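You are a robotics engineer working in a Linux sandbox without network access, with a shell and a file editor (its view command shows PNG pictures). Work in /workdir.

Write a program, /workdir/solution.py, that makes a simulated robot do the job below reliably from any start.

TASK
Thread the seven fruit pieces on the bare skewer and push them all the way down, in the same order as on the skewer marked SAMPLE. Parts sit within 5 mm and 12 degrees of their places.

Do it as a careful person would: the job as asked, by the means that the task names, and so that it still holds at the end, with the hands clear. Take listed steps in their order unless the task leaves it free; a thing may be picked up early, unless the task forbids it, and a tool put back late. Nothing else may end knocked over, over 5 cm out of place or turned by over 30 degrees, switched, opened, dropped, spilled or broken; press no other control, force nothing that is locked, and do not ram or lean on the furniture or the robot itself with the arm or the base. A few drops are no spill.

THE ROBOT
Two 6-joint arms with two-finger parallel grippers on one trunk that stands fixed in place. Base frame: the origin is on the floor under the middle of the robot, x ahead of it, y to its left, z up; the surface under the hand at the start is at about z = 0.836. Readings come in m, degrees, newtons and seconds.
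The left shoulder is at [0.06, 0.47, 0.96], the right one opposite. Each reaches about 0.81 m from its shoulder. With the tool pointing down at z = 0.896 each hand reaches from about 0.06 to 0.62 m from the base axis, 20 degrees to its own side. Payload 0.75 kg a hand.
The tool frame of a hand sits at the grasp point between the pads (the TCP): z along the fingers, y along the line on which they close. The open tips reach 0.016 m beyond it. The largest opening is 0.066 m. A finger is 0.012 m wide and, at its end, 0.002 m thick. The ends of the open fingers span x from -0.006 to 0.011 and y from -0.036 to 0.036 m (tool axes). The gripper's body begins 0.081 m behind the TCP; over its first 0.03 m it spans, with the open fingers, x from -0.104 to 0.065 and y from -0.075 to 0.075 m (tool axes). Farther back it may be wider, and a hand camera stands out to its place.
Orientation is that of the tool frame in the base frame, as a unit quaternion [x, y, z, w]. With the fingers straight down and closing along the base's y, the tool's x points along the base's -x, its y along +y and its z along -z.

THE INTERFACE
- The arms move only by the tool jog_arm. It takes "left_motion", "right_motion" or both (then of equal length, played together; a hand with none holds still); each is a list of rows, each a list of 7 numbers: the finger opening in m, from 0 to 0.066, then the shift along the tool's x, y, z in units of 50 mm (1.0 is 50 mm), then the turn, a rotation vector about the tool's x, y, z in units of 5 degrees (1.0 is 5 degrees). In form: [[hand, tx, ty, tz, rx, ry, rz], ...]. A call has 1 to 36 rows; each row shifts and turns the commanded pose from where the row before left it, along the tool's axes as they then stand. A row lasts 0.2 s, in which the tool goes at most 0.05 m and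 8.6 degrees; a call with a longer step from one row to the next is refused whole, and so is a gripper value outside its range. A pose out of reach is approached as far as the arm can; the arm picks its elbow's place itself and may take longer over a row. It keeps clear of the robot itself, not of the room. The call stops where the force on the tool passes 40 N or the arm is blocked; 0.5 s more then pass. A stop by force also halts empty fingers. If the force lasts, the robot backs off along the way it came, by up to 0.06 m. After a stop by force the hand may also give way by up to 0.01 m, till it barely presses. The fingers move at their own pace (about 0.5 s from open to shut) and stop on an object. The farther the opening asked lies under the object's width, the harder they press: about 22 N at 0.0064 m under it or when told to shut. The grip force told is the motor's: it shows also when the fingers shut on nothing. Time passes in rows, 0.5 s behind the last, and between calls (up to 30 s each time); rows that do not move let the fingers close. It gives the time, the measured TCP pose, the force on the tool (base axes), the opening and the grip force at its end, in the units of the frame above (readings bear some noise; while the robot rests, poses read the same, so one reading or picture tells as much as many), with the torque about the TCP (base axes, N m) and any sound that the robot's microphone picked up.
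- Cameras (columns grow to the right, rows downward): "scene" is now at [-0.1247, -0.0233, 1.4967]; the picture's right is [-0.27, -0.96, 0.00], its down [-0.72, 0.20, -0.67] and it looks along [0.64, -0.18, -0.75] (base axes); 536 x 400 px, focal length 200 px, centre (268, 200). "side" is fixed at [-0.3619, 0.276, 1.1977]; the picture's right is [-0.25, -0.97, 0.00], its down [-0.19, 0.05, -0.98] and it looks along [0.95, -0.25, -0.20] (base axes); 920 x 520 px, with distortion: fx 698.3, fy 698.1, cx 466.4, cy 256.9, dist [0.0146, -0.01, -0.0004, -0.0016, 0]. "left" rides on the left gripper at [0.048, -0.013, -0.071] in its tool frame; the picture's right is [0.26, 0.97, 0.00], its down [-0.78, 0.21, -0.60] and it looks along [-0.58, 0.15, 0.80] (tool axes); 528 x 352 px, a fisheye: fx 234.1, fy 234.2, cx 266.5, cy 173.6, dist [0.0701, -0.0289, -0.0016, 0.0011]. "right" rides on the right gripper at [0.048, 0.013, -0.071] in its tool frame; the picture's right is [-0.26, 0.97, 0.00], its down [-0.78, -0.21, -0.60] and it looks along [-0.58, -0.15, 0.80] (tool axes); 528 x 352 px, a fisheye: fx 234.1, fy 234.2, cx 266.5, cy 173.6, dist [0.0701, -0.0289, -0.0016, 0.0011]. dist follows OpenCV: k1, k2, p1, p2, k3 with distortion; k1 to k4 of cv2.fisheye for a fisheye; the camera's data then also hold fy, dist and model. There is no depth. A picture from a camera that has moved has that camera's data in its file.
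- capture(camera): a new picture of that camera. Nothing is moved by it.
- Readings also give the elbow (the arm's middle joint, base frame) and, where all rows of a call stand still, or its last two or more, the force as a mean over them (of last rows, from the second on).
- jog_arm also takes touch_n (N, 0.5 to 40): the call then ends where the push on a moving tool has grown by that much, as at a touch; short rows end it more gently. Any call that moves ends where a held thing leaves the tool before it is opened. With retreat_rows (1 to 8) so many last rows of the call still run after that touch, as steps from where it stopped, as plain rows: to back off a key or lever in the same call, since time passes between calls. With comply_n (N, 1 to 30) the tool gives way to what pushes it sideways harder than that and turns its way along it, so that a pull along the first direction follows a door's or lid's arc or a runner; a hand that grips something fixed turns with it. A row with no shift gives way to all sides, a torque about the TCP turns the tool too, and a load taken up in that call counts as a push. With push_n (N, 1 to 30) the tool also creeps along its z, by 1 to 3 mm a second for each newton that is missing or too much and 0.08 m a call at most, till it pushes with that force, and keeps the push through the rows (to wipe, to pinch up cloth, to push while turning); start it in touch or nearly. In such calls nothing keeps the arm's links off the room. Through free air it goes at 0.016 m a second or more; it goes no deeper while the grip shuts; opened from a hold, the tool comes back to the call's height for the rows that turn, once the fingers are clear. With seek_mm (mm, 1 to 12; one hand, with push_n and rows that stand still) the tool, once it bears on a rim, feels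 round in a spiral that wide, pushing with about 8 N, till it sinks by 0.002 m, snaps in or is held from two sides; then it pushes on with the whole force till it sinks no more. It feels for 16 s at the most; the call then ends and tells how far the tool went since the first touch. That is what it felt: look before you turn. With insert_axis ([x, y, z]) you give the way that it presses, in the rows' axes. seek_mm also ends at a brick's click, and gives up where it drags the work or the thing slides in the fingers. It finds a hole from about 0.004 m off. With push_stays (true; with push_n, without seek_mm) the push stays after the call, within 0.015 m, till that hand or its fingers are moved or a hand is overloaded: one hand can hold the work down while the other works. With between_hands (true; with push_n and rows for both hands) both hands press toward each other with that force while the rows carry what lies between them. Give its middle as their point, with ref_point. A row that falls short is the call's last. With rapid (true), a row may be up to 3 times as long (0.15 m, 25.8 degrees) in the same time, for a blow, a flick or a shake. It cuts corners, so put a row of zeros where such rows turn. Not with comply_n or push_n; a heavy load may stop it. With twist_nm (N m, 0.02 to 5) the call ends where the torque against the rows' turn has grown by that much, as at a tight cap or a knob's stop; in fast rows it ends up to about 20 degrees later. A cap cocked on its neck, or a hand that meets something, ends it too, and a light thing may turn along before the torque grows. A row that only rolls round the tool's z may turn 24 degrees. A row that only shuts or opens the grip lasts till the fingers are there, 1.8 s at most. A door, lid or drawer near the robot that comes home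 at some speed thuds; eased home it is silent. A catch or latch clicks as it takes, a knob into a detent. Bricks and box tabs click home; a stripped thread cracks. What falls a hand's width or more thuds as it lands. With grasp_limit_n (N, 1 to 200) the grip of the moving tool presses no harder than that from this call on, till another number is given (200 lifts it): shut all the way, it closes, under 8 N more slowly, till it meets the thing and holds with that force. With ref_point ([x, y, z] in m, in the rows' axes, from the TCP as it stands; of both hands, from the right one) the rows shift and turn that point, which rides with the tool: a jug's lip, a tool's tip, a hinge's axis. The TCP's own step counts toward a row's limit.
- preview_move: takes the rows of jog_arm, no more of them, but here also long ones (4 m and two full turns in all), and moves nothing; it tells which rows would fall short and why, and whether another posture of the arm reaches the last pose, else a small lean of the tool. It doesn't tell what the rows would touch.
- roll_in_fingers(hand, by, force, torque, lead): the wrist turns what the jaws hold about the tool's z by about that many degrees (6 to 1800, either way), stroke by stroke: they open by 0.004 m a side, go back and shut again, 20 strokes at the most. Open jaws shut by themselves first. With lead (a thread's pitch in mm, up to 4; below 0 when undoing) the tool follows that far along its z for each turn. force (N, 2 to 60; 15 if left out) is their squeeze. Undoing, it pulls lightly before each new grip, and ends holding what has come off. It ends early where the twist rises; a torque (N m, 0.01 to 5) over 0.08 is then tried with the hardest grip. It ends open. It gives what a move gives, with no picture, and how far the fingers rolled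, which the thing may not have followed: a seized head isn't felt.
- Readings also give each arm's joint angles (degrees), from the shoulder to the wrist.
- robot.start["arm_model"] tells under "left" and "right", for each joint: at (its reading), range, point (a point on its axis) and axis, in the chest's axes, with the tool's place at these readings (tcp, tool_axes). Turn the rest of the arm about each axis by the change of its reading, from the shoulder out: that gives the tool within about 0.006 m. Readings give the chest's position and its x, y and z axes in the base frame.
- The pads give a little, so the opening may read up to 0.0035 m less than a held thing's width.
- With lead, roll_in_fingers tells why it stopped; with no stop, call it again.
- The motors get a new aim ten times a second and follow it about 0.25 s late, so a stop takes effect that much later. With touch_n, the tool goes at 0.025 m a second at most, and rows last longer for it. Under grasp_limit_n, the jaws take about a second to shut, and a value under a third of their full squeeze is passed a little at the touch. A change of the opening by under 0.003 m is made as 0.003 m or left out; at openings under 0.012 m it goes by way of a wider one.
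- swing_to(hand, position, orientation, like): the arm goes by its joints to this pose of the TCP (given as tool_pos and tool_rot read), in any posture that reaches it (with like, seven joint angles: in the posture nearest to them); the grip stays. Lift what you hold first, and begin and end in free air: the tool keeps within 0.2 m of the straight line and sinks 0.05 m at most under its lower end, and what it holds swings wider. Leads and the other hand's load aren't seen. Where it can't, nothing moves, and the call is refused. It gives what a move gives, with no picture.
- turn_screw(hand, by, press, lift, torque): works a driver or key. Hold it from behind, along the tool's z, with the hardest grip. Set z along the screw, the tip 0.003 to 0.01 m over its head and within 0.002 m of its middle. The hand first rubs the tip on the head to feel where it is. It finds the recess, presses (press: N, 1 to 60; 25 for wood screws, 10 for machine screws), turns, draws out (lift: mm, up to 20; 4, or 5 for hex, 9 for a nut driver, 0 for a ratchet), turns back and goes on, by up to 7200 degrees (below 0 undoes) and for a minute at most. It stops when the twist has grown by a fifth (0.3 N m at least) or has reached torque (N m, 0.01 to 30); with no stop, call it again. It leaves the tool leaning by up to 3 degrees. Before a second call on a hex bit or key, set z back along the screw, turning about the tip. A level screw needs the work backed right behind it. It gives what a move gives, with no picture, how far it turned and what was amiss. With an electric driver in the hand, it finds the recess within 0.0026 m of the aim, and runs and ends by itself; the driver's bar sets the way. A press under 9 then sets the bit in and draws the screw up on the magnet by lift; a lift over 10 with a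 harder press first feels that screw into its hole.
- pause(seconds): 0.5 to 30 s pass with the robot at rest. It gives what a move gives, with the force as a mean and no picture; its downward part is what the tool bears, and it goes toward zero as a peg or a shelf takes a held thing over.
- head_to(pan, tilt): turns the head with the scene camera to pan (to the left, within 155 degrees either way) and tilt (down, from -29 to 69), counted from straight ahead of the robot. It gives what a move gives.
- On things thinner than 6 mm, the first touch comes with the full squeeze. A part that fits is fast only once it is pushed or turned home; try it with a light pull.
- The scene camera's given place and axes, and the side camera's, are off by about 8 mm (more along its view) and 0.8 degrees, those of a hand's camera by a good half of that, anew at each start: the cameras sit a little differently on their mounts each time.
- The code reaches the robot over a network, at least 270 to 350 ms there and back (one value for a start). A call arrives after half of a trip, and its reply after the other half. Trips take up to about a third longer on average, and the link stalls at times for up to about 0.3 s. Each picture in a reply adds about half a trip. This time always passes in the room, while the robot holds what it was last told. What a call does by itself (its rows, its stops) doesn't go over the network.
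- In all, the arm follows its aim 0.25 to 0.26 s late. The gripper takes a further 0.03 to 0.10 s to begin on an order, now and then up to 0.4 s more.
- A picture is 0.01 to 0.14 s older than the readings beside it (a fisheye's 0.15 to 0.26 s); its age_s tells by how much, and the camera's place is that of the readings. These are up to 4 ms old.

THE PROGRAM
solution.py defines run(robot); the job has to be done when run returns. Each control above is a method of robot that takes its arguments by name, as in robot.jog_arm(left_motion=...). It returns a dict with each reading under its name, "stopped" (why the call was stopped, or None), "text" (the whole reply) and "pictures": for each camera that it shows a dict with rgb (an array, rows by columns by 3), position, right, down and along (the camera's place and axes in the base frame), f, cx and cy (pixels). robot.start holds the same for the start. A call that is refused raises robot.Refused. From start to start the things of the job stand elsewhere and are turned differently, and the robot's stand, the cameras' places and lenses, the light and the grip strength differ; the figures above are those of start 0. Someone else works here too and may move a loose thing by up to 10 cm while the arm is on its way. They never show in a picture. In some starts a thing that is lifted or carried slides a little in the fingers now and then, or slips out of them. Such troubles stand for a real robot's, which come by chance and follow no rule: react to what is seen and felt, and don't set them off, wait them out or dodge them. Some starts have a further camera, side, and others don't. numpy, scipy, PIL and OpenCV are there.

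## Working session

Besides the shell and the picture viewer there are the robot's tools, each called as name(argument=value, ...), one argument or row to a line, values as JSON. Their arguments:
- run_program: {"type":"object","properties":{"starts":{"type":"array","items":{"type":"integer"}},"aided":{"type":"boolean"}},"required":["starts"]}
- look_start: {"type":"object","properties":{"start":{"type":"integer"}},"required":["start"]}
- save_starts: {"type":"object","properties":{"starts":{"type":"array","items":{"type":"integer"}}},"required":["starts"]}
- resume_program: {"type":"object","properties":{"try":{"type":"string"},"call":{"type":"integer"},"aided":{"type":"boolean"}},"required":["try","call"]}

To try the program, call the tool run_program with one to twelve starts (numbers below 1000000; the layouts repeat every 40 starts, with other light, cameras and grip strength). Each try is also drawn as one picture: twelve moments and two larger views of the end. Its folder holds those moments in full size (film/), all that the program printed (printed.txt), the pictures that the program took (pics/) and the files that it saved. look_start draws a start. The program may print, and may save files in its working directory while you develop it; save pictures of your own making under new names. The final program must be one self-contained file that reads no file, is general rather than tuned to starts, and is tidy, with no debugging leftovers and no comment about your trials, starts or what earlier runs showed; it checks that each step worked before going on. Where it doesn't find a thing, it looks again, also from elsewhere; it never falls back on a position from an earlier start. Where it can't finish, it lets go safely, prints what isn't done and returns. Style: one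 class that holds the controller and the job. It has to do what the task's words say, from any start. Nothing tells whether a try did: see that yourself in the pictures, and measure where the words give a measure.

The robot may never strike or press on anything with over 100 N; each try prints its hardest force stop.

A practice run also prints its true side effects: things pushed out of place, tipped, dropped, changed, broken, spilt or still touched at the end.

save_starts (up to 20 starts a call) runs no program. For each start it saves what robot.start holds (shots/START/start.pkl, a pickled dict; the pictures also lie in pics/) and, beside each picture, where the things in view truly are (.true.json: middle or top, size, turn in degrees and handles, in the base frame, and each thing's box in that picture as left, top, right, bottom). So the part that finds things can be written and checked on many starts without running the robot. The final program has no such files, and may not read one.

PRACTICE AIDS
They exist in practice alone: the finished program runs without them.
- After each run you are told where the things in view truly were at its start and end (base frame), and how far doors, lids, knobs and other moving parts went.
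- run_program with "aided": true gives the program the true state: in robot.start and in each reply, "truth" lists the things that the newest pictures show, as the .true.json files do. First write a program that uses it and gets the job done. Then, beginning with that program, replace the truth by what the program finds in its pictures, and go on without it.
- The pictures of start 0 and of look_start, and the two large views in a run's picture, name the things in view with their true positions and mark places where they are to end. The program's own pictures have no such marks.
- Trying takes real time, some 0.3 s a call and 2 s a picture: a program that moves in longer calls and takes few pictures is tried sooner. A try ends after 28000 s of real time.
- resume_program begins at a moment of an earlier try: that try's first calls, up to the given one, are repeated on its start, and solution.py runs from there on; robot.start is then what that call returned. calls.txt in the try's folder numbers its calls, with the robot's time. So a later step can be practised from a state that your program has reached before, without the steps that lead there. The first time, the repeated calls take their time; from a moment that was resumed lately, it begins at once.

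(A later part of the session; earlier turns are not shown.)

```bash
cd /workdir/dev; wc -l p0_head.py p1_motion.py p2_vision.py p3_pieces.py p4_survey.py p5_job.py dev_tail.py c3.py; cat b.sh m6.sh; cat p0_head.py p1_motion.py
```

```text
   94 p0_head.py
  338 p1_motion.py
  109 p2_vision.py
  294 p3_pieces.py
  206 p4_survey.py
  433 p5_job.py
   36 dev_tail.py
   48 c3.py
 1558 total
cd /workdir/dev; python3 build.py p0_head.py p1_motion.py p2_vision.py p3_pieces.py p4_survey.py p5_job.py dev_tail.py ${1:-c3.py}
timeout 570 python3 m3.py "$1" | awk '{t+=$2; r+=$8; if (NF>8) print substr($0,1,230)} END {print NR, "time", t/NR, "relays", r/NR}'
"""Threads seven fruit pieces on the bare skewer, in the order of the sample.

The right hand threads. The left hand passes on pieces that the right one cannot take as they lie,
and its camera watches the skewer's tip from the side. The arms' readings are only good to a
centimetre, so whatever has to be exact is measured in the pictures, relative to the fingers.
"""
from types import SimpleNamespace as Record

import cv2
import numpy as np
from scipy.ndimage import gaussian_filter
from scipy.sparse.csgraph import dijkstra
from scipy.spatial.distance import cdist
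from scipy.spatial.transform import Rotation

UP = np.array([0.0, 0.0, 1.0])
HANDS = ("left", "right")
OTHER = {"left": "right", "right": "left"}
COUNT = 7
MOST_STEPS = 160

# Heights and sizes, in metres.
TABLE_Z = 0.840
BOARD_Z = 0.848
BOARD_SIZE = np.array([0.19, 0.20])
LYING_Z = 0.854
DOME_Z = 0.870
DOME_TOP_Z = 0.905
DOME_PROFILE = np.array([[61, 842], [59, 868], [56, 880], [48, 890], [41, 898], [24, 905]]) / 1000
TIP_Z = 1.070
THICKNESS = 0.019
WIDE_OPEN = 0.066

# Joints, from the waist to the wrist's roll. They are soft: each gives way to its load, and
# friction holds it short of its aim.
JOINTS = [0, 1, 3, 4, 5, 6]
MIRROR = {"left": np.array([-1, 1, 1, -1, 1, -1]), "right": np.ones(6)}
LINK_WEIGHTS = np.array([2.3, 0.6, 0.5])
SOFTNESS = np.radians([0.0, 1.0, 2.0, 3.5, 3.5, 0.0])
PLAY = np.radians([0.25, 0.1, 0.15, 0.15, 0.15, 0.2])
PLAY_PER_SAG = 0.52
READING_ERRORS = np.radians([1.2, 1.2, 1.2, 3.0, 2.0, 3.0])

# The hand as balls (x, y, z, radius) in tool axes; a finger's y counts from its pad.
FINGER_BALLS = np.array([[0.002, 0.001, 0.011, 0.006], [0.002, 0.005, -0.003, 0.008],
                         [0.002, 0.010, -0.022, 0.013], [0.002, 0.020, -0.052, 0.022]])
BODY_BALLS = np.array([[0.0, -0.052, -0.100, 0.028], [0.0, 0.052, -0.100, 0.028],
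                       [0.0, 0.0, -0.110, 0.040], [0.046, 0.0, -0.084, 0.024],
                       [-0.070, 0.0, -0.110, 0.036], [0.0, 0.0, -0.160, 0.045],
                       [0.0, 0.0, -0.205, 0.045]])
PARKING = {"left": np.array([0.24, 0.34, 1.10]), "right": np.array([0.25, -0.40, 1.13])}

# Where a piece's middle belongs in the fingers, and the corner of the fingertips that pushes.
HOLD_POINT = np.array([0.003, 0.0, 0.0125])
PUSH_POINT = np.array([0.0079, 0.0, 0.0150])
THREADING_LEANS = np.radians(np.arange(16, 63, 2))
PUSH_LEANS = np.radians([62, 66, 58, 70])
PUSH_OPENING = 0.0135
SQUEEZE = 10

# Views of the table. First from above the skewers: x, y, heading and lean. Then aimed at places
# round the board's middle: x, y, heading off the arm's own line, lean and distance.
HIGH_VIEWS = [(0.30, -0.28, 0.0, 0.07), (0.37, -0.22, 0.0, 0.26), (0.35, -0.09, 0.44, 0.28), (0.29, -0.08, 0.0, 0.1)]
TABLE_VIEWS = {"right": [(-0.07, -0.10, 0.0, 0.35, 0.27), (0.06, -0.10, -0.44, 0.58, 0.25),
                         (-0.02, 0.0, 0.44, 0.7, 0.27), (-0.07, -0.14, -0.6, 0.73, 0.22)],
               "left": [(-0.07, 0.08, 0.0, 0.21, 0.27), (0.06, 0.08, 0.44, 0.44, 0.25),
                        (0.07, -0.04, -0.26, 0.66, 0.24), (-0.07, -0.06, 0.44, 0.38, 0.27),
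                        (-0.02, 0.06, -0.6, 0.6, 0.25), (0.0, -0.14, 0.0, 0.52, 0.27)]}

# Where the cameras are meant to sit on the hands, in tool axes.
EYE = {"left": np.array([0.048, -0.0128, -0.071]), "right": np.array([0.048, 0.0128, -0.071])}
EYE_ANGLES = {"left": [-104.82, 36.66, 180], "right": [-75.18, 36.66, 180]}

# A finger's outline as its own camera sees it, in tool axes with y counted from the pad.
FINGER_EDGE = np.array([[13.0, 13.8, -11.5], [7.9, 0.3, 16.3], [-2.2, 0.0, 15.7], [-22.4, 5.5, -41.0]]) / 1000
FINGER_BACK = np.array([[-32, 9, -60], [-10, 60, -70], [20, 50, -48], [19, 30, -30]]) / 1000

# The fruit: outline round the hole, and colour as (red - green, yellow - blue) of the logarithms.
HALF_HEIGHT = 0.0092
SQUARE = 0.013 * np.array([[1, 1], [-1, 1], [-1, -1], [1, -1]])
WEDGE = np.array([[16.2, 0], [12.4, 16.1], [-14.9, 7.7], [-14.9, -7.7], [12.4, -16.1]]) / 1000
ROUND = 0.015 * np.array([[np.cos(a), np.sin(a)] for a in np.arange(16) * np.pi / 8])
FRUITS = {"watermelon": Record(outline=SQUARE, colour=np.array([0.95, 0.55]), width=0.026, grips=4),
          "honeydew": Record(outline=SQUARE, colour=np.array([-0.2, 0.6]), width=0.026, grips=4),
          "pineapple": Record(outline=WEDGE, colour=np.array([0.2, 1.1]), width=0.031, grips=2),
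          "banana": Record(outline=ROUND, colour=np.array([0.06, 0.35]), width=0.030, grips=72)}
WOOD = np.array([0.2, 0.55])

# How far sightings are trusted: the quality that chance gives, and their errors in radians and metres.
LEAST_QUALITY = {"dome": 0.25, "banana": 0.25, "watermelon": 0.65, "honeydew": 0.65, "pineapple": 0.65}
NEAR_QUALITY = {"banana": 0.42, "watermelon": 0.6, "honeydew": 0.6, "pineapple": 0.6}
SHAFT_QUALITY = 0.08
SIGHTING_ERROR = 0.007
HEIGHT_ERROR = 0.004


class FruitSkewering:
    """The controller and the job."""

    class Setback(Exception):
        """A step did not work out; the job looks again and goes on from what it finds."""

    def __init__(self, robot):
        self.robot = robot
        self.state = robot.start
        self.arm = {hand: self.describe_arm(hand) for hand in HANDS}
        self.skewer = self.sample = self.board = self.order = None
        self.pieces, self.decoys, self.sightings, self.unsearched = [], [], [], []
        self.margin = 0.03
        self.far_x = 0.75
        self.threaded = 0
        self.unpushed = None
        self.shaken = False
        self.disparity = np.zeros(3)
        self.random = np.random.default_rng(0)

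    # ------------------------------------------------------------------ kinematics

    @staticmethod
    def spin(axis, angle):
        """Rotation matrices about a coordinate axis (0, 1 or 2), for any array of angles."""
        angle = np.asarray(angle, float)
        i, j = (axis + 1) % 3, (axis + 2) % 3
        turn = np.zeros(angle.shape + (3, 3))
        turn[..., axis, axis] = 1
        turn[..., i, i] = turn[..., j, j] = np.cos(angle)
        turn[..., j, i] = np.sin(angle)
        turn[..., i, j] = -np.sin(angle)
        return turn

    @staticmethod
    def unit(v):
        return v / (np.linalg.norm(v, axis=-1, keepdims=True) + 1e-12)

    def tool_axes(self, heading, lean):
        """The tool pointing down, leant by `lean` toward the compass direction `heading`."""
        return self.spin(2, heading) @ self.spin(1, np.pi - lean)

    def describe_arm(self, hand):
        model = self.state["arm_model"][hand]
        points = np.array(model["point"])[JOINTS]
        upper = points[2] - points[1]
        arm = Record(shoulder=points[1] + self.state["chest position"],
                     upper=np.linalg.norm(upper),
                     crook=np.arctan2(np.hypot(*upper[:2]), upper[2]) - np.radians(model["at"][1]),
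                     fore=np.linalg.norm(points[4] - points[2]),
                     hand=np.linalg.norm(model["tcp"] - points[4]),
                     limits=np.radians(np.array(model["range"])[JOINTS]),
                     offset=np.zeros(6), way=np.ones(6), aim=None, goal=None, claims=[],
                     in_step=False, grip=WIDE_OPEN, holds=None, tint=np.zeros(3), eye=EYE[hand],
                     eye_axes=Rotation.from_euler("ZXZ", EYE_ANGLES[hand], degrees=True).as_matrix())
        return arm

    def links(self, hand, q):
        """Elbow, wrist, TCP and tool axes for any array of joint angles."""
        arm, q = self.arm[hand], np.asarray(q)
        waist = self.spin(2, q[..., 0])
        elbow = arm.shoulder + arm.upper * (waist @ self.spin(1, q[..., 1] + arm.crook))[..., 2]
        fore = waist @ self.spin(1, q[..., 1] + q[..., 2])
        wrist = elbow + arm.fore * fore[..., 2]
        axes = fore @ self.spin(2, q[..., 3]) @ self.spin(1, q[..., 4]) @ self.spin(2, q[..., 5])
        return elbow, wrist, wrist + arm.hand * axes[..., 2], axes

    def solve(self, hand, tcp, axes):
        """Elbow-up joint angles for any array of poses; one out of reach is approached as far as can be."""
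        arm = self.arm[hand]
        reach = np.asarray(tcp) - arm.hand * axes[..., 2] - arm.shoulder
        span = np.clip(np.linalg.norm(reach, axis=-1), 0.1, 0.998 * (arm.upper + arm.fore))
        bend = np.arccos((span ** 2 - arm.upper ** 2 - arm.fore ** 2) / (2 * arm.upper * arm.fore))
        raised = np.arctan2(arm.fore * np.sin(bend), arm.upper + arm.fore * np.cos(bend))
        upper = np.arctan2(np.hypot(reach[..., 0], reach[..., 1]), reach[..., 2]) - raised
        waist = np.arctan2(reach[..., 1], reach[..., 0])
        rest = np.swapaxes(self.spin(2, waist) @ self.spin(1, upper + bend), -1, -2) @ axes
        roll = np.arctan2(rest[..., 1, 2], rest[..., 0, 2])
        rest = self.spin(2, -roll) @ rest
        q = np.stack([waist, upper - arm.crook, bend + arm.crook, roll,
                      np.arctan2(rest[..., 0, 2], rest[..., 2, 2]),
                      np.arctan2(rest[..., 1, 0], rest[..., 1, 1])], -1)
        return np.clip(q, *arm.limits.T)

    def joints(self, hand):
        """The joint readings, sharpened by the finer reading of the tool's place, and corrected."""
        q = np.radians(np.array(self.state[hand + "_joint angles"])[JOINTS]) * MIRROR[hand]
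        tcp = self.links(hand, q + 1e-4 * np.vstack([np.zeros(6), np.eye(6)]))[2]
        slope = (tcp[1:] - tcp[0]).T / 1e-4
        return q + np.linalg.pinv(slope) @ (self.state[hand + "_tool_pos"] - tcp[0]) + self.arm[hand].offset

    def pose(self, hand):
        return self.links(hand, self.joints(hand))[2:]

    def handy(self, hand, q):
        """Whether joint angles keep off their limits, the stretched elbow and the stretched wrist."""
        arm = self.arm[hand]
        inside = ((q > arm.limits[:, 0] + 0.09) & (q < arm.limits[:, 1] - 0.09)).all(-1)
        bend = q[..., 2] - arm.crook
        return inside & (bend > 0.27) & (bend < 2.6) & (q[..., 4] > 0.22) & (np.abs(q[..., 3]) < 2.3)

    def heading_to(self, hand, point):
        away = point - self.arm[hand].shoulder
        return np.arctan2(away[..., 1], away[..., 0])

    # ------------------------------------------------------------------ keeping clear

    def balls(self, hand, q, opening):
        """Centres and radii of balls that cover the arm; the first nine are the fingers and their load."""
        elbow, wrist, tcp, axes = self.links(hand, q)
        finger = FINGER_BALLS + [0, opening / 2, 0, 0]
        held = self.arm[hand].holds
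        load = np.r_[held.centre, 0.018] if held else finger[0]
        local = np.vstack([finger, finger * [1, -1, 1, 1], load, BODY_BALLS])
        centres = [tcp[..., None, :] + local[:, :3] @ np.swapaxes(axes, -1, -2)]
        for end, shares in ((wrist, [0, 0.2, 0.4, 0.6, 0.8]), (self.arm[hand].shoulder, [0.25, 0.5])):
            centres.append(elbow[..., None, :] + np.array(shares)[:, None] * (end - elbow)[..., None, :])
        return np.concatenate(centres, -2), np.r_[local[:, 3], [0.045] * 7]

    def posts(self, skip=()):
        """What stands on the table, as round-topped posts: x, y, height of the top's centre, radius."""
        posts = [[*piece.centre, 0.019] for piece in self.pieces if not any(piece is s for s in skip)]
        for dome in (self.skewer, self.sample):
            if dome is not None:
                posts.append([*dome.centre[:2], 0.848, 0.065])
                if not any(dome is s for s in skip):
                    posts.append([*dome.centre[:2], TIP_Z, 0.008])
                    posts.append([*dome.centre[:2], dome.filled_to - 0.012, 0.024])
        return np.array(posts).reshape(-1, 4)

    def clearance(self, hand, q, opening=None, skip=(), alone=False, leeway=0.0):
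        """The smallest gap between the arm and all else, for any array of joint angles."""
        if opening is None:
            opening = self.state[hand + "_grip_width"]
        centres, radii = self.balls(hand, q, opening)
        x, z = centres[..., 0], centres[..., 2]
        fingers = np.arange(len(radii)) < 9
        gaps = [z - radii - BOARD_Z + np.where(fingers, leeway, 0.005),
                np.maximum(self.far_x - x, z - 1.0) - radii + fingers * leeway,
                np.maximum(self.far_x + 0.1 - x, z - 1.3) - radii]
        for *top, radius in self.posts(skip):
            away = centres - top
            away[..., 2] = np.maximum(away[..., 2], 0)
            gaps.append(np.linalg.norm(away, axis=-1) - radius - radii - self.margin)
        other = OTHER[hand]
        for angles in [] if alone else [self.joints(other), *self.arm[other].claims]:
            others, other_radii = self.balls(other, angles, self.state[other + "_grip_width"])
            apart = np.linalg.norm(centres[..., None, :] - others, axis=-1) - other_radii
            gaps.append(apart.min(-1) - radii - 0.01 - self.margin)
        return np.min(gaps, axis=(0, -1))

    def unease(self, hand, tcp, axes, rises, opening, skip=()):
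        """How awkward it is to go through poses at these rises; infinite where it cannot be done."""
        q = self.solve(hand, tcp + np.multiply.outer(rises, UP + 0 * tcp), axes)
        hard = self.clearance(hand, q, opening, [*skip, *self.pieces], True, 0.03).min(0)
        soft = self.clearance(hand, q, opening, skip, True, 0.03).min(0)
        stretched = np.maximum(0.45 + self.arm[hand].crook - q[..., 2], 0)
        cost = ((0.6 * np.square(q[..., 3]) + 10 * stretched).max(0) + np.square(np.minimum(hard - 0.025, 0) / 0.012)
                + np.square(np.minimum(soft - 0.005, 0) / 0.005))
        return np.where((hard > 0.004) & self.handy(hand, q).all(0), cost, np.inf)

    def route(self, hand, goal):
        """Corners of a short way to the joint angles `goal` that keeps well clear, except at its ends."""
        ends = np.array([self.arm[hand].goal, goal])
        tcp, axes = self.links(hand, ends)[2:]
        end_gaps = self.clearance(hand, ends)

        def clear(q):
            away = np.linalg.norm(self.links(hand, q)[2][:, None] - tcp, axis=-1)
            return self.clearance(hand, q) > np.minimum((end_gaps - 0.003 + 0.2 * away).min(1), wanted)

        for wanted, count in ((0.03, 0), (0.03, 40), (0.018, 90), (0.008, 160)):
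            changes = self.random.normal(0, 1, (count, 5)) * self.random.uniform(0, 1, (count, 1))
            changes[:, 2] = np.abs(changes[:, 2])
            changes = np.vstack([changes * [0.1, 0.1, 0.22, 0.6, 0.4], np.outer([0.03, 0.07, 0.15, 0.25], np.eye(5)[2])])
            stops = self.solve(hand, tcp[:, None] + changes[:, :3],
                               self.spin(2, changes[:, 3]) @ axes[:, None] @ self.spin(1, changes[:, 4])).reshape(-1, 6)
            stops = stops[self.handy(hand, stops)]
            stops = np.vstack([ends, stops[clear(stops)]])
            places = self.links(hand, stops)[2]
            lengths = np.maximum(cdist(places, places), 0.25 * cdist(stops, stops)) + 0.01
            passed = set()
            for _ in range(60 + 3 * count):
                total, before = dijkstra(lengths, indices=1, return_predecessors=True)
                if total[0] > 3:
                    break
                way = [0]
                while way[-1] != 1:
                    way.append(before[way[-1]])
                for leg in zip(way, way[1:]):
                    if leg not in passed and not clear(self.resample(hand, stops[list(leg)], 0.012)).all():
                        lengths[leg] = lengths[leg[::-1]] = 9
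                        break
                    passed.add(leg)
                else:
                    return stops[way]
        raise self.Setback(f"no clear way for the {hand} arm")

    def lengths(self, hand, corners):
        """The running length of a way; turns count like shifts of the same duration."""
        shifts = np.linalg.norm(np.diff(self.links(hand, corners)[2], axis=0), axis=-1)
        turns = np.linalg.norm(np.diff(corners, axis=0), axis=-1)
        return np.r_[0, np.cumsum(np.maximum(shifts, 0.25 * turns) + 1e-9)]

    def resample(self, hand, corners, step, eased=False):
        along = self.lengths(hand, corners)
        shares = np.linspace(0, 1, int(np.ceil(along[-1] / step)) + 1 + 2 * eased)[1:]
        if eased:
            shares = shares - 0.6 * np.sin(2 * np.pi * shares) / (2 * np.pi)
        return np.stack([np.interp(shares * along[-1], along, angles) for angles in corners.T], -1)

    # ------------------------------------------------------------------ moving

    def slack(self, hand, q, way):
        """What has to be asked beyond the angles `q`: against weight, friction and false readings."""
        near = q[..., None, :] + 1e-4 * np.vstack([np.zeros(6), np.eye(6)])
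        energy = np.stack(self.links(hand, near)[:3], -1)[..., 2, :] @ LINK_WEIGHTS
        sag = SOFTNESS * (energy[..., 1:] - energy[..., :1]) / 1e-4
        return sag + way * (PLAY + PLAY_PER_SAG * np.abs(sag)) - self.arm[hand].offset

    def guess_aim(self, hand):
        """Rows count from the commanded pose, which is not told; this is the best guess at it."""
        arm = self.arm[hand]
        arm.goal = self.joints(hand)
        arm.aim = self.links(hand, arm.goal + self.slack(hand, arm.goal, np.zeros(6)))[2:]
        arm.in_step = False

    def get_in_step(self, hand):
        """Makes the commanded pose known again. The hand has to be in free air."""
        arm = self.arm[hand]
        like = np.zeros(7)
        like[JOINTS] = np.degrees((arm.goal - arm.offset) * MIRROR[hand])
        try:
            self.state = self.robot.swing_to(hand=hand, position=arm.aim[0].tolist(), like=like.tolist(),
                                             orientation=Rotation.from_matrix(arm.aim[1]).as_quat().tolist())
            arm.in_step = not self.state["stopped"]
        except self.robot.Refused:
            arm.in_step = False

    def follow(self, hand, path, opening=None, urge=1, **options):
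        """Moves through the joint angles `path`, one row each; `urge` scales what is added against friction."""
        arm = self.arm[hand]
        arm.grip = arm.grip if opening is None else float(np.clip(opening, 0, WIDE_OPEN))
        ways, farthest = [], arm.goal
        for q in path:
            arm.way = np.where((q - farthest) * arm.way < -0.001, -arm.way, arm.way)
            farthest = np.where((q - farthest) * arm.way > 0, q, farthest)
            ways.append(arm.way)
        rows = []
        for tcp, axes in zip(*self.links(hand, path + self.slack(hand, path, urge * np.array(ways)))[2:]):
            shift = arm.aim[1].T @ (tcp - arm.aim[0]) / 0.05
            turn = Rotation.from_matrix(arm.aim[1].T @ axes).as_rotvec()
            parts = int(max(np.linalg.norm(shift) / 0.98, np.linalg.norm(turn) / np.radians(8.4))) + 1
            for part in range(parts):
                along = Rotation.from_rotvec(-turn * part / parts).apply(shift / parts)
                rows.append([arm.grip, *along.tolist(), *(np.degrees(turn) / parts / 5).tolist()])
            arm.aim = tcp, axes
        arm.goal = path[-1]
        for first in range(0, len(rows), 36):
            self.state = self.robot.jog_arm(**{hand + "_motion": rows[first:first + 36]}, **options)
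            if self.state["stopped"]:
                for either in HANDS:
                    self.guess_aim(either)
                raise self.Setback(self.state["stopped"])
        if np.linalg.norm(self.pose(hand)[0] - self.links(hand, arm.goal)[2]) > 0.03:
            self.guess_aim(hand)
            raise self.Setback(f"the {hand} arm fell short")

    def goal_pose(self, hand):
        return self.links(hand, self.arm[hand].goal)[2:]

    def travel(self, hand, tcp, axes, opening=None):
        """Goes to a pose by a clear way."""
        arm = self.arm[hand]
        goal = self.solve(hand, tcp, axes)
        if np.abs(goal - arm.goal).max() > 1e-3 or opening not in (None, arm.grip):
            step = 0.018 if arm.holds else 0.03
            self.follow(hand, self.resample(hand, self.route(hand, goal), step, eased=True), opening)
        if not arm.in_step and self.clearance(hand, goal) > 0.025 and tcp[2] > 0.95:
            self.get_in_step(hand)

    def glide(self, hand, shift, step=0.008, opening=None, **options):
        """Shifts the tool along a straight line."""
        tcp, axes = self.goal_pose(hand)
        shares = np.linspace(0, 1, int(np.ceil(np.linalg.norm(shift) / step)) + 1)[1:, None]
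        path = self.solve(hand, tcp + shares * shift, axes[None])
        self.follow(hand, path, opening, **options)

    def land(self, hand, tcp, axes):
        """Goes to a pose nearby from above, so that no joint has to reverse on the way further down."""
        goal, above = self.solve(hand, tcp + np.outer([0, 0.012], UP), axes[None])
        way = np.where(np.abs(goal - above) > 0.0012, np.sign(goal - above), [1, -1, 1, 1, -1, 1])
        run_up = way * np.maximum(np.abs(above - goal), 0.012)
        there = self.resample(hand, np.array([self.arm[hand].goal, goal - run_up]), 0.015)
        self.follow(hand, np.vstack([there, goal - np.outer([1, 1, 0.5, 0], run_up)]))

    def settle(self, hand, tcp, axes):
        """Lands at a pose nearby, and once more if the readings show a miss that is not due to an obstacle."""
        self.land(hand, tcp, axes)
        miss = tcp - self.pose(hand)[0]
        if np.linalg.norm(miss) > 0.002 and miss[2] > -0.008:
            self.correct(hand, miss)

    def correct(self, hand, shift):
        tcp, axes = self.goal_pose(hand)
        self.land(hand, tcp + shift, axes)

    def set_fingers(self, hand, opening):
        still = np.tile(self.arm[hand].goal, (6 if opening == 0 else 3, 1))
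        self.follow(hand, still, opening, urge=0, grasp_limit_n=SQUEEZE)
        return self.state[hand + "_grip_width"]

    def vantage(self, hand, target, heading, lean, distance, ahead=0.2, alone=False):
        """The clear pose nearest to the one asked for from which the camera has the target in view."""
        changes = self.random.normal(0, 1, (4000, 3)) * np.linspace(0, 1.6, 4000)[:, None]
        axes = self.tool_axes(self.heading_to(hand, target) + heading + 0.5 * changes[:, 0], lean + 0.25 * changes[:, 1])
        sight = np.outer(distance * np.exp(0.2 * changes[:, 2]), [-np.sin(ahead), 0, np.cos(ahead)])
        tcp = target - np.einsum("pij,pj->pi", axes, self.arm[hand].eye + sight)
        q = self.solve(hand, tcp, axes)
        clear = (self.clearance(hand, q, WIDE_OPEN, alone=alone) > 0.025) & (tcp[:, 2] > 0.91) & self.handy(hand, q)
        cost = np.where(clear, np.square(changes).sum(1) + np.square(np.maximum(np.abs(q[:, 3]) - 1, 0)), np.inf)
        return Record(tcp=tcp[cost.argmin()], axes=axes[cost.argmin()], cost=cost.min())

    def park(self, hand):
        place = PARKING[hand]
        self.travel(hand, place, self.tool_axes(self.heading_to(hand, place), 0.3))

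    def rise_from_start(self):
        """Tips both arms back at the shoulder, which lifts the fingers over the skewers."""
        for hand in HANDS:
            self.guess_aim(hand)
        for hand in HANDS:
            path = self.arm[hand].goal - np.outer(np.linspace(0.01, 0.3, 30), np.eye(6)[1])
            high = self.links(hand, path)[2][:, 2] > 1.125
            self.follow(hand, path[np.linspace(0, max(high.argmax(), 3), 4).astype(int)], WIDE_OPEN)
            self.get_in_step(hand)
```

```bash
cd /workdir/dev; cat p5_job.py
```

```text
    # ------------------------------------------------------------------ taking and laying down

    @staticmethod
    def upright_lean(hole):
        """The tool's lean at which a hole that runs this way in tool axes stands upright."""
        return (np.arctan2(hole[..., 0], hole[..., 2]) + 1.17) % np.pi - 1.17

    @staticmethod
    def misfit(closing, grips):
        """The angle between a closing line, in a piece's axes, and the nearest of its grips."""
        turn = (np.arctan2(closing[..., 1], closing[..., 0]) + np.pi / grips) % (2 * np.pi / grips) - np.pi / grips
        return np.arccos(np.minimum(np.cos(turn) * np.hypot(closing[..., 0], closing[..., 1]), 1))

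    def skewer_poses(self, leans, point, heights, opening):
        """For each lean, the best axes with which the right hand takes `point` down the skewer, and their cost."""
        turn = np.radians(np.arange(-75, 76, 3))[:, None]
        axes = self.tool_axes(self.heading_to("right", self.skewer.centre) + turn, leans)
        cost = self.unease("right", self.skewer.centre * [1, 1, 0] - axes @ point, axes, heights, opening, [self.skewer])
        cost = cost + turn ** 2
        return axes[cost.argmin(0), np.arange(len(leans))], cost.min(0)

    def threading_poses(self):
        axes, cost = self.skewer_poses(THREADING_LEANS, HOLD_POINT, [TIP_Z - 0.045, TIP_Z, TIP_Z + 0.03], 0.04)
        return axes, np.minimum(cost + np.square((THREADING_LEANS - 0.66) / 0.35), 99)

    @staticmethod
    def threading_cost(lean, costs, tolerance):
        """The cost of each threading pose for a piece whose hole is upright at this lean."""
        tilt = np.abs(np.subtract.outer(lean, THREADING_LEANS))
        return np.where(tilt < tolerance, costs + np.square(tilt / 0.04), 99)

    def plan_grasp(self, piece, former=None):
        """The best grasp: one in which the right hand can thread the piece, else one to lay it down better."""
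        fruit = FRUITS[piece.kind]
        axes = self.tool_axes(*np.radians(np.mgrid[-180:180:2, -4:53:4].reshape(2, -1)))
        closing, lean = axes[:, :, 1] @ piece.axes, self.upright_lean(piece.axes[:, 2] @ axes)
        direct = self.threading_cost(lean, self.threading_poses()[1], 0.11).min(-1)
        direct += np.square(self.misfit(closing, fruit.grips) / 0.15)
        left_over = np.maximum(np.abs(lean - 0.4) - 0.45, 0)
        relay = 9 + np.square(self.misfit(closing, max(fruit.grips, 4)) / 0.2) + 4 * left_over + 12 * (left_over > 0.72)
        by_faces = 24 + np.square(np.arccos(np.minimum(np.abs(closing[:, 2]), 1)) / 0.2)
        relay = np.minimum(relay + np.square(lean - 0.4), by_faces)
        opening = min(fruit.width + 0.02, WIDE_OPEN)

        # Beside the board, a finger that comes down over its edge has to stay higher.
        tips = piece.centre + np.multiply.outer([-0.5, 0.5], (opening + 0.004) * axes[:, :, 1]) - self.board.centre
        over = (np.abs(tips @ self.board.axes)[..., :2] < BOARD_SIZE / 2 + 0.012).all(-1).any(0)
        rise = over * np.clip(BOARD_Z + 0.008 - piece.centre[2], 0, 0.005)
        tcp = piece.centre + np.outer(rise, UP) - axes @ HOLD_POINT
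        grasps = []
        for hand, cost in (("right", np.minimum(direct, relay)), ("left", relay)):
            cost = cost + 300 * rise
            if former:
                cost += 3 * (hand != former.hand) + np.minimum(30 * (3 - np.einsum("pij,ij->p", axes, former.axes)), 3)
            elif piece.tries:
                cost += 2 * piece.tries * np.sin(axes.reshape(-1, 9) @ self.random.normal(0, 1.5, 9))
            near = np.flatnonzero(cost < 40)
            cost = cost[near] + self.unease(hand, tcp[near], axes[near], [0, 0.05], opening, [piece])
            if np.isfinite(cost).any():
                best = near[cost.argmin()]
                grasps.append(Record(hand=hand, tcp=tcp[best], axes=axes[best], opening=opening, cost=cost.min()))
        if not grasps:
            raise self.Setback(f"no way to grasp the {piece.kind}")
        return min(grasps, key=lambda grasp: grasp.cost)

    def examine(self, view, piece, first=False):
        """Finds how a piece lies. If it is not there, the list is put right from this picture."""
        self.track_domes(view)
        found = self.fit_lying(view, piece.kind, piece.centre, *((0.006, 0.005) if first else (0.004, 0.0025)))
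        if found.quality < NEAR_QUALITY[piece.kind] or (first and not self.genuine(view, found)):
            self.forget(piece)
            self.decoys.append(piece)
            self.plan_search(piece.centre)
            for kind in {piece.kind, self.identify(view, piece.centre)} & set(self.order[self.threaded:]):
                self.note_pieces(view, kind)
            raise self.Setback(f"no {piece.kind} where one was seen")
        piece.centre, piece.axes = found.centre, found.axes

    def approach(self, piece):
        """Brings the open fingers round a piece, looking again at each stage; gives the grasp."""
        self.examine(self.view_table(piece.centre, 0.15), piece, first=True)
        grasp = self.plan_grasp(piece)
        for _ in range(4):
            self.park(OTHER[grasp.hand])
            self.travel(grasp.hand, grasp.tcp + 0.03 * UP, grasp.axes, grasp.opening)
            self.examine(self.look(grasp.hand), piece)
            former, grasp = grasp, self.plan_grasp(piece, grasp)
            if grasp.hand == former.hand and np.trace(former.axes.T @ grasp.axes) > 2.96:
                break
        else:
            raise self.Setback(f"the pictures disagree on how the {piece.kind} lies")
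        self.settle(grasp.hand, grasp.tcp, grasp.axes)
        for attempt in range(3):
            view = self.look(grasp.hand)
            found = self.fit_near(view, piece.kind, piece.centre, piece.axes, 0.002, 0.04)
            if found.quality > NEAR_QUALITY[piece.kind]:
                grasp.tcp = grasp.tcp + found.centre - piece.centre
                piece.centre, piece.axes = found.centre, found.axes
            miss = grasp.tcp - view.tcp
            if np.linalg.norm(miss @ view.tool * [1, 0.5, 0.7]) < 0.0022 + 0.0013 * attempt:
                return grasp
            blocked = (self.pose(grasp.hand)[0] - self.goal_pose(grasp.hand)[0] - 0.8 * miss)[2] > 0.016
            if blocked or np.linalg.norm(miss) > 0.012:
                break
            self.correct(grasp.hand, 0.8 * miss)
        raise self.Setback(f"the fingers did not get round the {piece.kind}")

    def pick_up(self, piece):
        try:
            grasp = self.approach(piece)
            if not 0.014 < self.set_fingers(grasp.hand, 0) < 0.038:
                self.set_fingers(grasp.hand, grasp.opening)
                raise self.Setback(f"the fingers did not close on the {piece.kind}")
        except self.Setback:
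            piece.tries += 1
            raise
        self.forget(piece)
        tcp, tool = self.pose(grasp.hand)
        self.arm[grasp.hand].holds = Record(kind=piece.kind, centre=(piece.centre - tcp) @ tool * [1, 0, 1],
                                            axes=tool.T @ piece.axes, tries=piece.tries, chances=3)
        self.glide(grasp.hand, 0.045 * UP)
        self.check_hold(self.look(grasp.hand), 0.07)

    def check_hold(self, view, turn=0.04):
        """Measures how a piece sits in the fingers; gives it as it stands in the room."""
        held = self.arm[view.hand].holds
        found = self.fit_near(view, held.kind, view.tcp + view.tool @ held.centre, view.tool @ held.axes, 0.002, turn)
        if found.quality < NEAR_QUALITY[held.kind]:
            held.chances -= 1
            raise self.Setback(f"the {held.kind} is not seen in the fingers")
        held.centre, held.axes = (found.centre - view.tcp) @ view.tool, view.tool.T @ found.axes
        return found

    def plan_laying(self, hand):
        """Where and how to lay the held piece on the board, so that the right hand can take it well."""
        held = self.arm[hand].holds
        spots = self.board.centre + np.mgrid[-0.066:0.067:0.022, -0.07:0.071:0.028, 0:1].reshape(3, -1).T @ self.board.axes.T
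        spots = spots[:, None] + 0.011 * UP
        heading = np.radians(np.arange(-90, 121, 7.5))
        by_faces = abs(held.axes[1, 2]) > 0.7
        side_grip = not by_faces and self.misfit(held.axes[1], FRUITS[held.kind].grips) > np.pi / 4
        again = 99
        for turn in np.arange(4) * np.pi / 2:
            if FRUITS[held.kind].grips > 2 and not by_faces or (round(turn / (np.pi / 2)) % 2 == 1) == (by_faces or side_grip):
                axes = self.tool_axes(heading + turn, 0.7)
                again = np.minimum(again, self.unease("right", spots - axes @ HOLD_POINT, axes, [0, 0.05], 0.055))
        wanted = 0.4 if by_faces else self.upright_lean(held.axes[:, 2])
        leans = np.clip(wanted, -0.1, 0.87) + np.radians([0, -7, 7, -14, 14, 21, 28])
        axes = self.tool_axes(heading, leans[:, None, None])
        cost = self.unease(hand, spots - axes @ held.centre, axes, [0, 0.05], 0.055) + again
        cost += np.abs(leans - wanted)[:, None, None] * 12 + self.random.normal(0, 0.1 + 0.5 * held.tries, cost.shape)
        cost += np.square((spots - self.board.centre) / 0.08).sum(-1)
        for piece in self.pieces:
            cost += np.square(np.minimum(np.linalg.norm(spots - piece.centre, axis=-1) - 0.055, 0) / 0.008)
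        if not np.isfinite(cost).any():
            raise self.Setback(f"no place to lay the {held.kind} down")
        lean, spot, turn = np.unravel_index(cost.argmin(), cost.shape)
        return spots[spot, 0], axes[lean, 0, turn]

    def lay_down(self, hand):
        arm = self.arm[hand]
        self.park(OTHER[hand])
        spot, axes = self.plan_laying(hand)
        self.travel(hand, spot + 0.03 * UP - axes @ arm.holds.centre, axes)
        self.settle(hand, spot + 0.012 * UP - axes @ arm.holds.centre, axes)
        tcp, tool = self.pose(hand)
        centre = tcp + tool @ arm.holds.centre
        drop = self.corners(arm.holds.kind, centre, tool @ arm.holds.axes)[:, 2].min() - BOARD_Z
        self.glide(hand, -drop * UP, 0.004)
        self.set_fingers(hand, self.state[hand + "_grip_width"] + 0.022)
        self.pieces.insert(0, Record(kind=arm.holds.kind, centre=np.r_[centre[:2], spot[2]], tries=arm.holds.tries))
        arm.holds = None
        self.glide(hand, 0.045 * UP)

    # ------------------------------------------------------------------ threading

    def threading_axes(self):
        """The right hand's axes for threading what it holds, or None if the piece sits badly."""
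        held = self.arm["right"].holds
        lean = self.upright_lean(held.axes[:, 2])
        off_centre = self.tool_axes(0, lean) @ (held.centre - HOLD_POINT)
        if held.chances <= 0 or abs(off_centre[0]) > 0.006 or abs(off_centre[2]) > 0.008:
            return None
        if self.misfit(held.axes[1], FRUITS[held.kind].grips) > 0.3 or abs(held.axes[1, 2]) > 0.14:
            return None
        axes, costs = self.threading_poses()
        costs = self.threading_cost(lean, costs, 0.15)
        return axes[costs.argmin()] if costs.min() < 99 else None

    def stand_by(self, poses, *how):
        """Takes the left camera to a view that leaves the right hand room for these poses."""
        self.arm["right"].claims = self.solve("right", *poses)
        try:
            self.move_camera("left", *how)
        finally:
            self.arm["right"].claims = []

    def watch_domes(self, poses):
        """Has the left camera see from afar where the skewers stand; tells whether one was moved."""
        self.stand_by(poses, self.skewer.centre + 0.04 * UP, 0, 0.5, 0.36)
        return self.track_domes(self.look("left"))

    def see_held_piece(self):
        """The piece in the right hand as each camera sees it: the pictures and the fits."""
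        right = self.look("right")
        piece = self.check_hold(right)
        left = self.look("left")
        dark = (left.rgb.max(2) < 75) & (np.hypot(left.shades[..., 1], left.shades[..., 2]) < 0.25)
        left.free *= 1 - cv2.dilate(dark.astype(np.uint8), np.ones((3, 3), np.uint8))
        aside = self.fit_near(left, piece.kind, piece.centre + self.disparity, piece.axes, 0.004, 0.03)
        self.disparity = aside.centre - piece.centre
        return [right, left], [piece, aside]

    def sight_shaft(self, views, fits):
        """The skewer's plane in each picture, found below the piece."""
        planes = []
        for view, piece in zip(views, fits):
            outline = cv2.convexHull(self.project(view, self.corners(piece.kind, piece.centre, piece.axes)).astype(np.int32))
            cv2.fillConvexPoly(view.free, outline, 0)
            cv2.polylines(view.free, [outline], True, 0, 5)
            normal, quality = self.find_shaft(view, self.skewer.filled_to + 0.004, 0.014)
            if quality < SHAFT_QUALITY:
                raise self.Setback(f"the {view.hand} camera does not see the skewer")
            planes.append((normal, normal @ view.origin))
        return planes

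    @staticmethod
    def aim_error(planes, fits):
        """The level shift that brings the lower mouth of the piece's hole into both planes."""
        misses = [level - normal @ (piece.centre - HALF_HEIGHT * piece.axes[:, 2] * np.sign(piece.axes[2, 2]))
                  for (normal, level), piece in zip(planes, fits)]
        return np.r_[np.linalg.solve([normal[:2] for normal, _ in planes], misses), 0]

    def hover(self, axes):
        """Brings the held piece over the tip, and the left camera to its side."""
        self.park("left")
        for _ in range(3):
            place = np.r_[self.skewer.centre[:2], TIP_Z + 0.036] - axes @ self.arm["right"].holds.centre
            poses = place - np.outer([0.04, 0.085], UP), axes[None]
            self.travel("right", place, axes)
            if not self.watch_domes(poses):
                break
            axes = self.threading_axes()
            if axes is None:
                raise self.Setback("the skewer was moved")
        across = np.arctan2(-axes[0, 1], axes[1, 1]) - np.pi / 2 - self.heading_to("left", self.skewer.centre)
        self.stand_by(poses, self.skewer.centre + 0.18 * UP, 0.5 * across, 0.8, 0.19)
        return axes

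    def line_up(self, axes):
        """Steers the held piece's hole over the tip with both cameras; gives the piece and the skewer's planes."""
        held = self.arm["right"].holds
        self.settle("right", np.r_[self.skewer.centre[:2], TIP_Z + 0.02] - axes @ held.centre, axes)
        for attempt in range(8):
            views, fits = self.see_held_piece()
            planes = self.sight_shaft(views, fits)
            shift = self.aim_error(planes, fits)
            self.skewer.centre[:2] = (fits[0].centre + shift)[:2]
            if abs(fits[0].axes[2, 2]) < np.cos(0.2):
                raise self.Setback(f"the {held.kind} turned in the fingers")
            shift[2] = TIP_Z + 0.02 - fits[0].centre[2]
            size = np.linalg.norm(shift * [1, 1, 0.1])
            if size < 0.001 + 0.0001 * attempt:
                return fits[0], planes
            self.correct("right", shift * (1 - 0.0004 / size))
        raise self.Setback("the hole could not be brought over the tip")

    def thread(self, axes):
        """Slips the held piece onto the skewer and lets go."""
        self.arm["right"].holds.chances -= 1
        piece, planes = self.line_up(self.hover(axes))
        self.glide("right", (TIP_Z - piece.centre[2]) * UP, 0.003)
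        fits = self.see_held_piece()[1]
        if np.linalg.norm(self.aim_error(planes, fits)) > 0.0035 or abs(fits[0].axes[2, 2]) < np.cos(0.25):
            raise self.Setback("the tip missed the hole")
        self.unpushed = fits[0]
        self.glide("right", (TIP_Z - 0.036 - fits[0].centre[2]) * UP, 0.004)
        for _ in range(3):
            self.unpushed = self.check_hold(self.look("right"))
            if self.unpushed.centre[2] < TIP_Z - 0.02:
                break
            self.glide("right", -0.007 * UP, 0.004)
        self.set_fingers("right", self.state["right_grip_width"] + 0.022)
        self.arm["right"].holds = None
        self.rise_clear("right")

    def straddle(self, piece, seat):
        """Brings the fingers over the threaded piece, one on either side of the skewer; gives the line to push along."""
        heights = np.linspace(seat, TIP_Z + 0.03, 8)
        axes, cost = self.skewer_poses(PUSH_LEANS, PUSH_POINT, heights, PUSH_OPENING)
        axes = axes[(cost + 10 * np.abs(PUSH_LEANS - PUSH_LEANS[0])).argmin()]
        foot = (self.skewer.centre + 0.002 * axes[:, 2]) * [1, 1, 0] - axes @ PUSH_POINT
        moved = self.watch_domes((foot + np.outer(heights[::2] + 0.03, UP), axes[None]))
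        self.travel("right", foot + (TIP_Z + 0.027) * UP, axes, PUSH_OPENING)
        if moved or self.track_domes(self.look("left")):
            raise self.Setback("the skewer was moved")
        self.settle("right", foot + (TIP_Z + 0.012) * UP, axes)
        centre = np.r_[self.skewer.centre[:2], piece.centre[2]]
        for _ in range(3):
            view = self.look("right")
            found = self.fit_near(view, piece.kind, centre, piece.axes, 0.005, 0.08)
            if found.quality > NEAR_QUALITY[piece.kind]:
                centre = found.centre
            line = centre[:2] + 0.002 * self.unit(axes[:2, 2])
            miss = line - (view.tcp + view.tool @ PUSH_POINT)[:2]
            if np.linalg.norm(miss) < 0.003:
                break
            self.correct("right", np.r_[miss, 0])
        return line

    def push_down(self):
        """Slides the threaded piece down till it sits on the last one."""
        piece, seat = self.unpushed, self.skewer.filled_to + THICKNESS
        line = self.straddle(piece, seat)

        def pusher():
            tcp, tool = self.pose("right")
            return tcp + tool @ PUSH_POINT

        heights = [pusher()[2]]
        for _ in range(18):
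            drift = np.clip(0.6 * (line - pusher()[:2]), -0.002, 0.002)
            self.glide("right", np.r_[drift, -np.clip(heights[-1] - seat - 0.001, 0.003, 0.028)], 0.007)
            heights.append(pusher()[2])
            stalled = len(heights) > 3 and heights[-3] - heights[-1] < 0.0025 and heights[-1] < seat + 0.006
            if stalled or (self.pose("right")[0] - self.goal_pose("right")[0])[2] > 0.022:
                break
        caught = self.state["right_grasp_force"] > 1.5
        self.leave_skewer(caught)
        if caught or heights[-1] > seat + 0.006:
            raise self.Setback(f"the {piece.kind} did not go cleanly all the way down")
        self.unpushed = None
        if heights[-1] < seat - THICKNESS / 2:
            self.plan_search(self.skewer.centre)
            raise self.Setback(f"the {piece.kind} is not on the skewer")
        self.threaded += 1
        self.skewer.filled_to = seat

    def leave_skewer(self, caught):
        """Lifts the fingers off the piece and opens them; if they are caught on it, they open first."""
        lag = (self.pose("right")[0] - self.goal_pose("right")[0])[2]
        self.glide("right", (lag + (0.002 if caught else 0.015)) * UP)
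        self.set_fingers("right", 0.04)
        self.rise_clear("right")

    def rise_clear(self, hand):
        """Lifts a hand straight off the skewer or the table."""
        tcp = self.goal_pose(hand)[0]
        if self.skewer is not None and np.linalg.norm((tcp - self.skewer.centre)[:2]) < 0.04:
            rise = TIP_Z + 0.04 - tcp[2]
        else:
            rise = BOARD_Z + 0.06 - tcp[2]
        if rise > 0.005:
            self.glide(hand, rise * UP, 0.012)

    # ------------------------------------------------------------------ the job

    def recover(self):
        """After a setback: notes a piece that has slipped out, and brings the hands into the clear."""
        for hand, arm in self.arm.items():
            if arm.holds and (self.unpushed or self.set_fingers(hand, 0) < 0.012):
                tcp, tool = self.pose(hand)
                lost = Record(kind=arm.holds.kind, centre=tcp + tool @ arm.holds.centre, axes=tool @ arm.holds.axes)
                arm.holds = None
                self.set_fingers(hand, 0.05)
                self.plan_search(tcp)
                if np.linalg.norm(lost.centre - np.r_[self.skewer.centre[:2], TIP_Z]) < 0.012:
                    self.unpushed = lost
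            self.rise_clear(hand)
        for hand, arm in self.arm.items():
            if not arm.in_step:
                self.park(hand)
                if not arm.in_step:
                    self.get_in_step(hand)

    def step(self):
        """Does the next thing that the state of the job calls for."""
        if self.order is None:
            self.survey()
        elif self.unpushed:
            self.push_down()
        elif self.arm["left"].holds:
            self.lay_down("left")
        elif self.arm["right"].holds:
            axes = self.threading_axes()
            if axes is None:
                self.lay_down("right")
            else:
                self.thread(axes)
        else:
            kind = self.order[self.threaded]
            known = [piece for piece in self.pieces if piece.kind == kind]
            if known:
                self.pick_up(min(known, key=lambda piece: piece.tries))
            else:
                self.search_table(kind)

    def check_stack(self):
        if not any(self.view_stack(self.skewer) == self.order for _ in range(3)):
            print("The pictures do not confirm that the skewer is filled like the sample.")

    def let_go(self, hand):
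        """Leaves the hand empty and out of the way."""
        if self.arm[hand].holds:
            self.lay_down(hand)
        self.park(hand)

    def attempt(self, action, *arguments):
        """Runs an action, after recovering from the last setback if there was one; tells whether it worked."""
        try:
            if self.shaken:
                self.shaken = False
                self.recover()
            action(*arguments)
        except (self.Setback, self.robot.Refused) as setback:
            print(f"Setback: {setback}.")
            self.shaken = True
        return not self.shaken

    def work(self):
        self.attempt(self.rise_from_start)
        for _ in range(MOST_STEPS):
            self.attempt(self.step)
            if self.threaded == COUNT:
                self.attempt(self.check_stack)
                break
        for hand in HANDS:
            any(self.attempt(self.let_go, hand) for _ in range(3))
        if self.threaded == COUNT:
            print("All seven pieces are on the skewer and pushed down.")
        else:
            print(f"Not done: only {self.threaded} of {COUNT} pieces are on the skewer and pushed down.")
```

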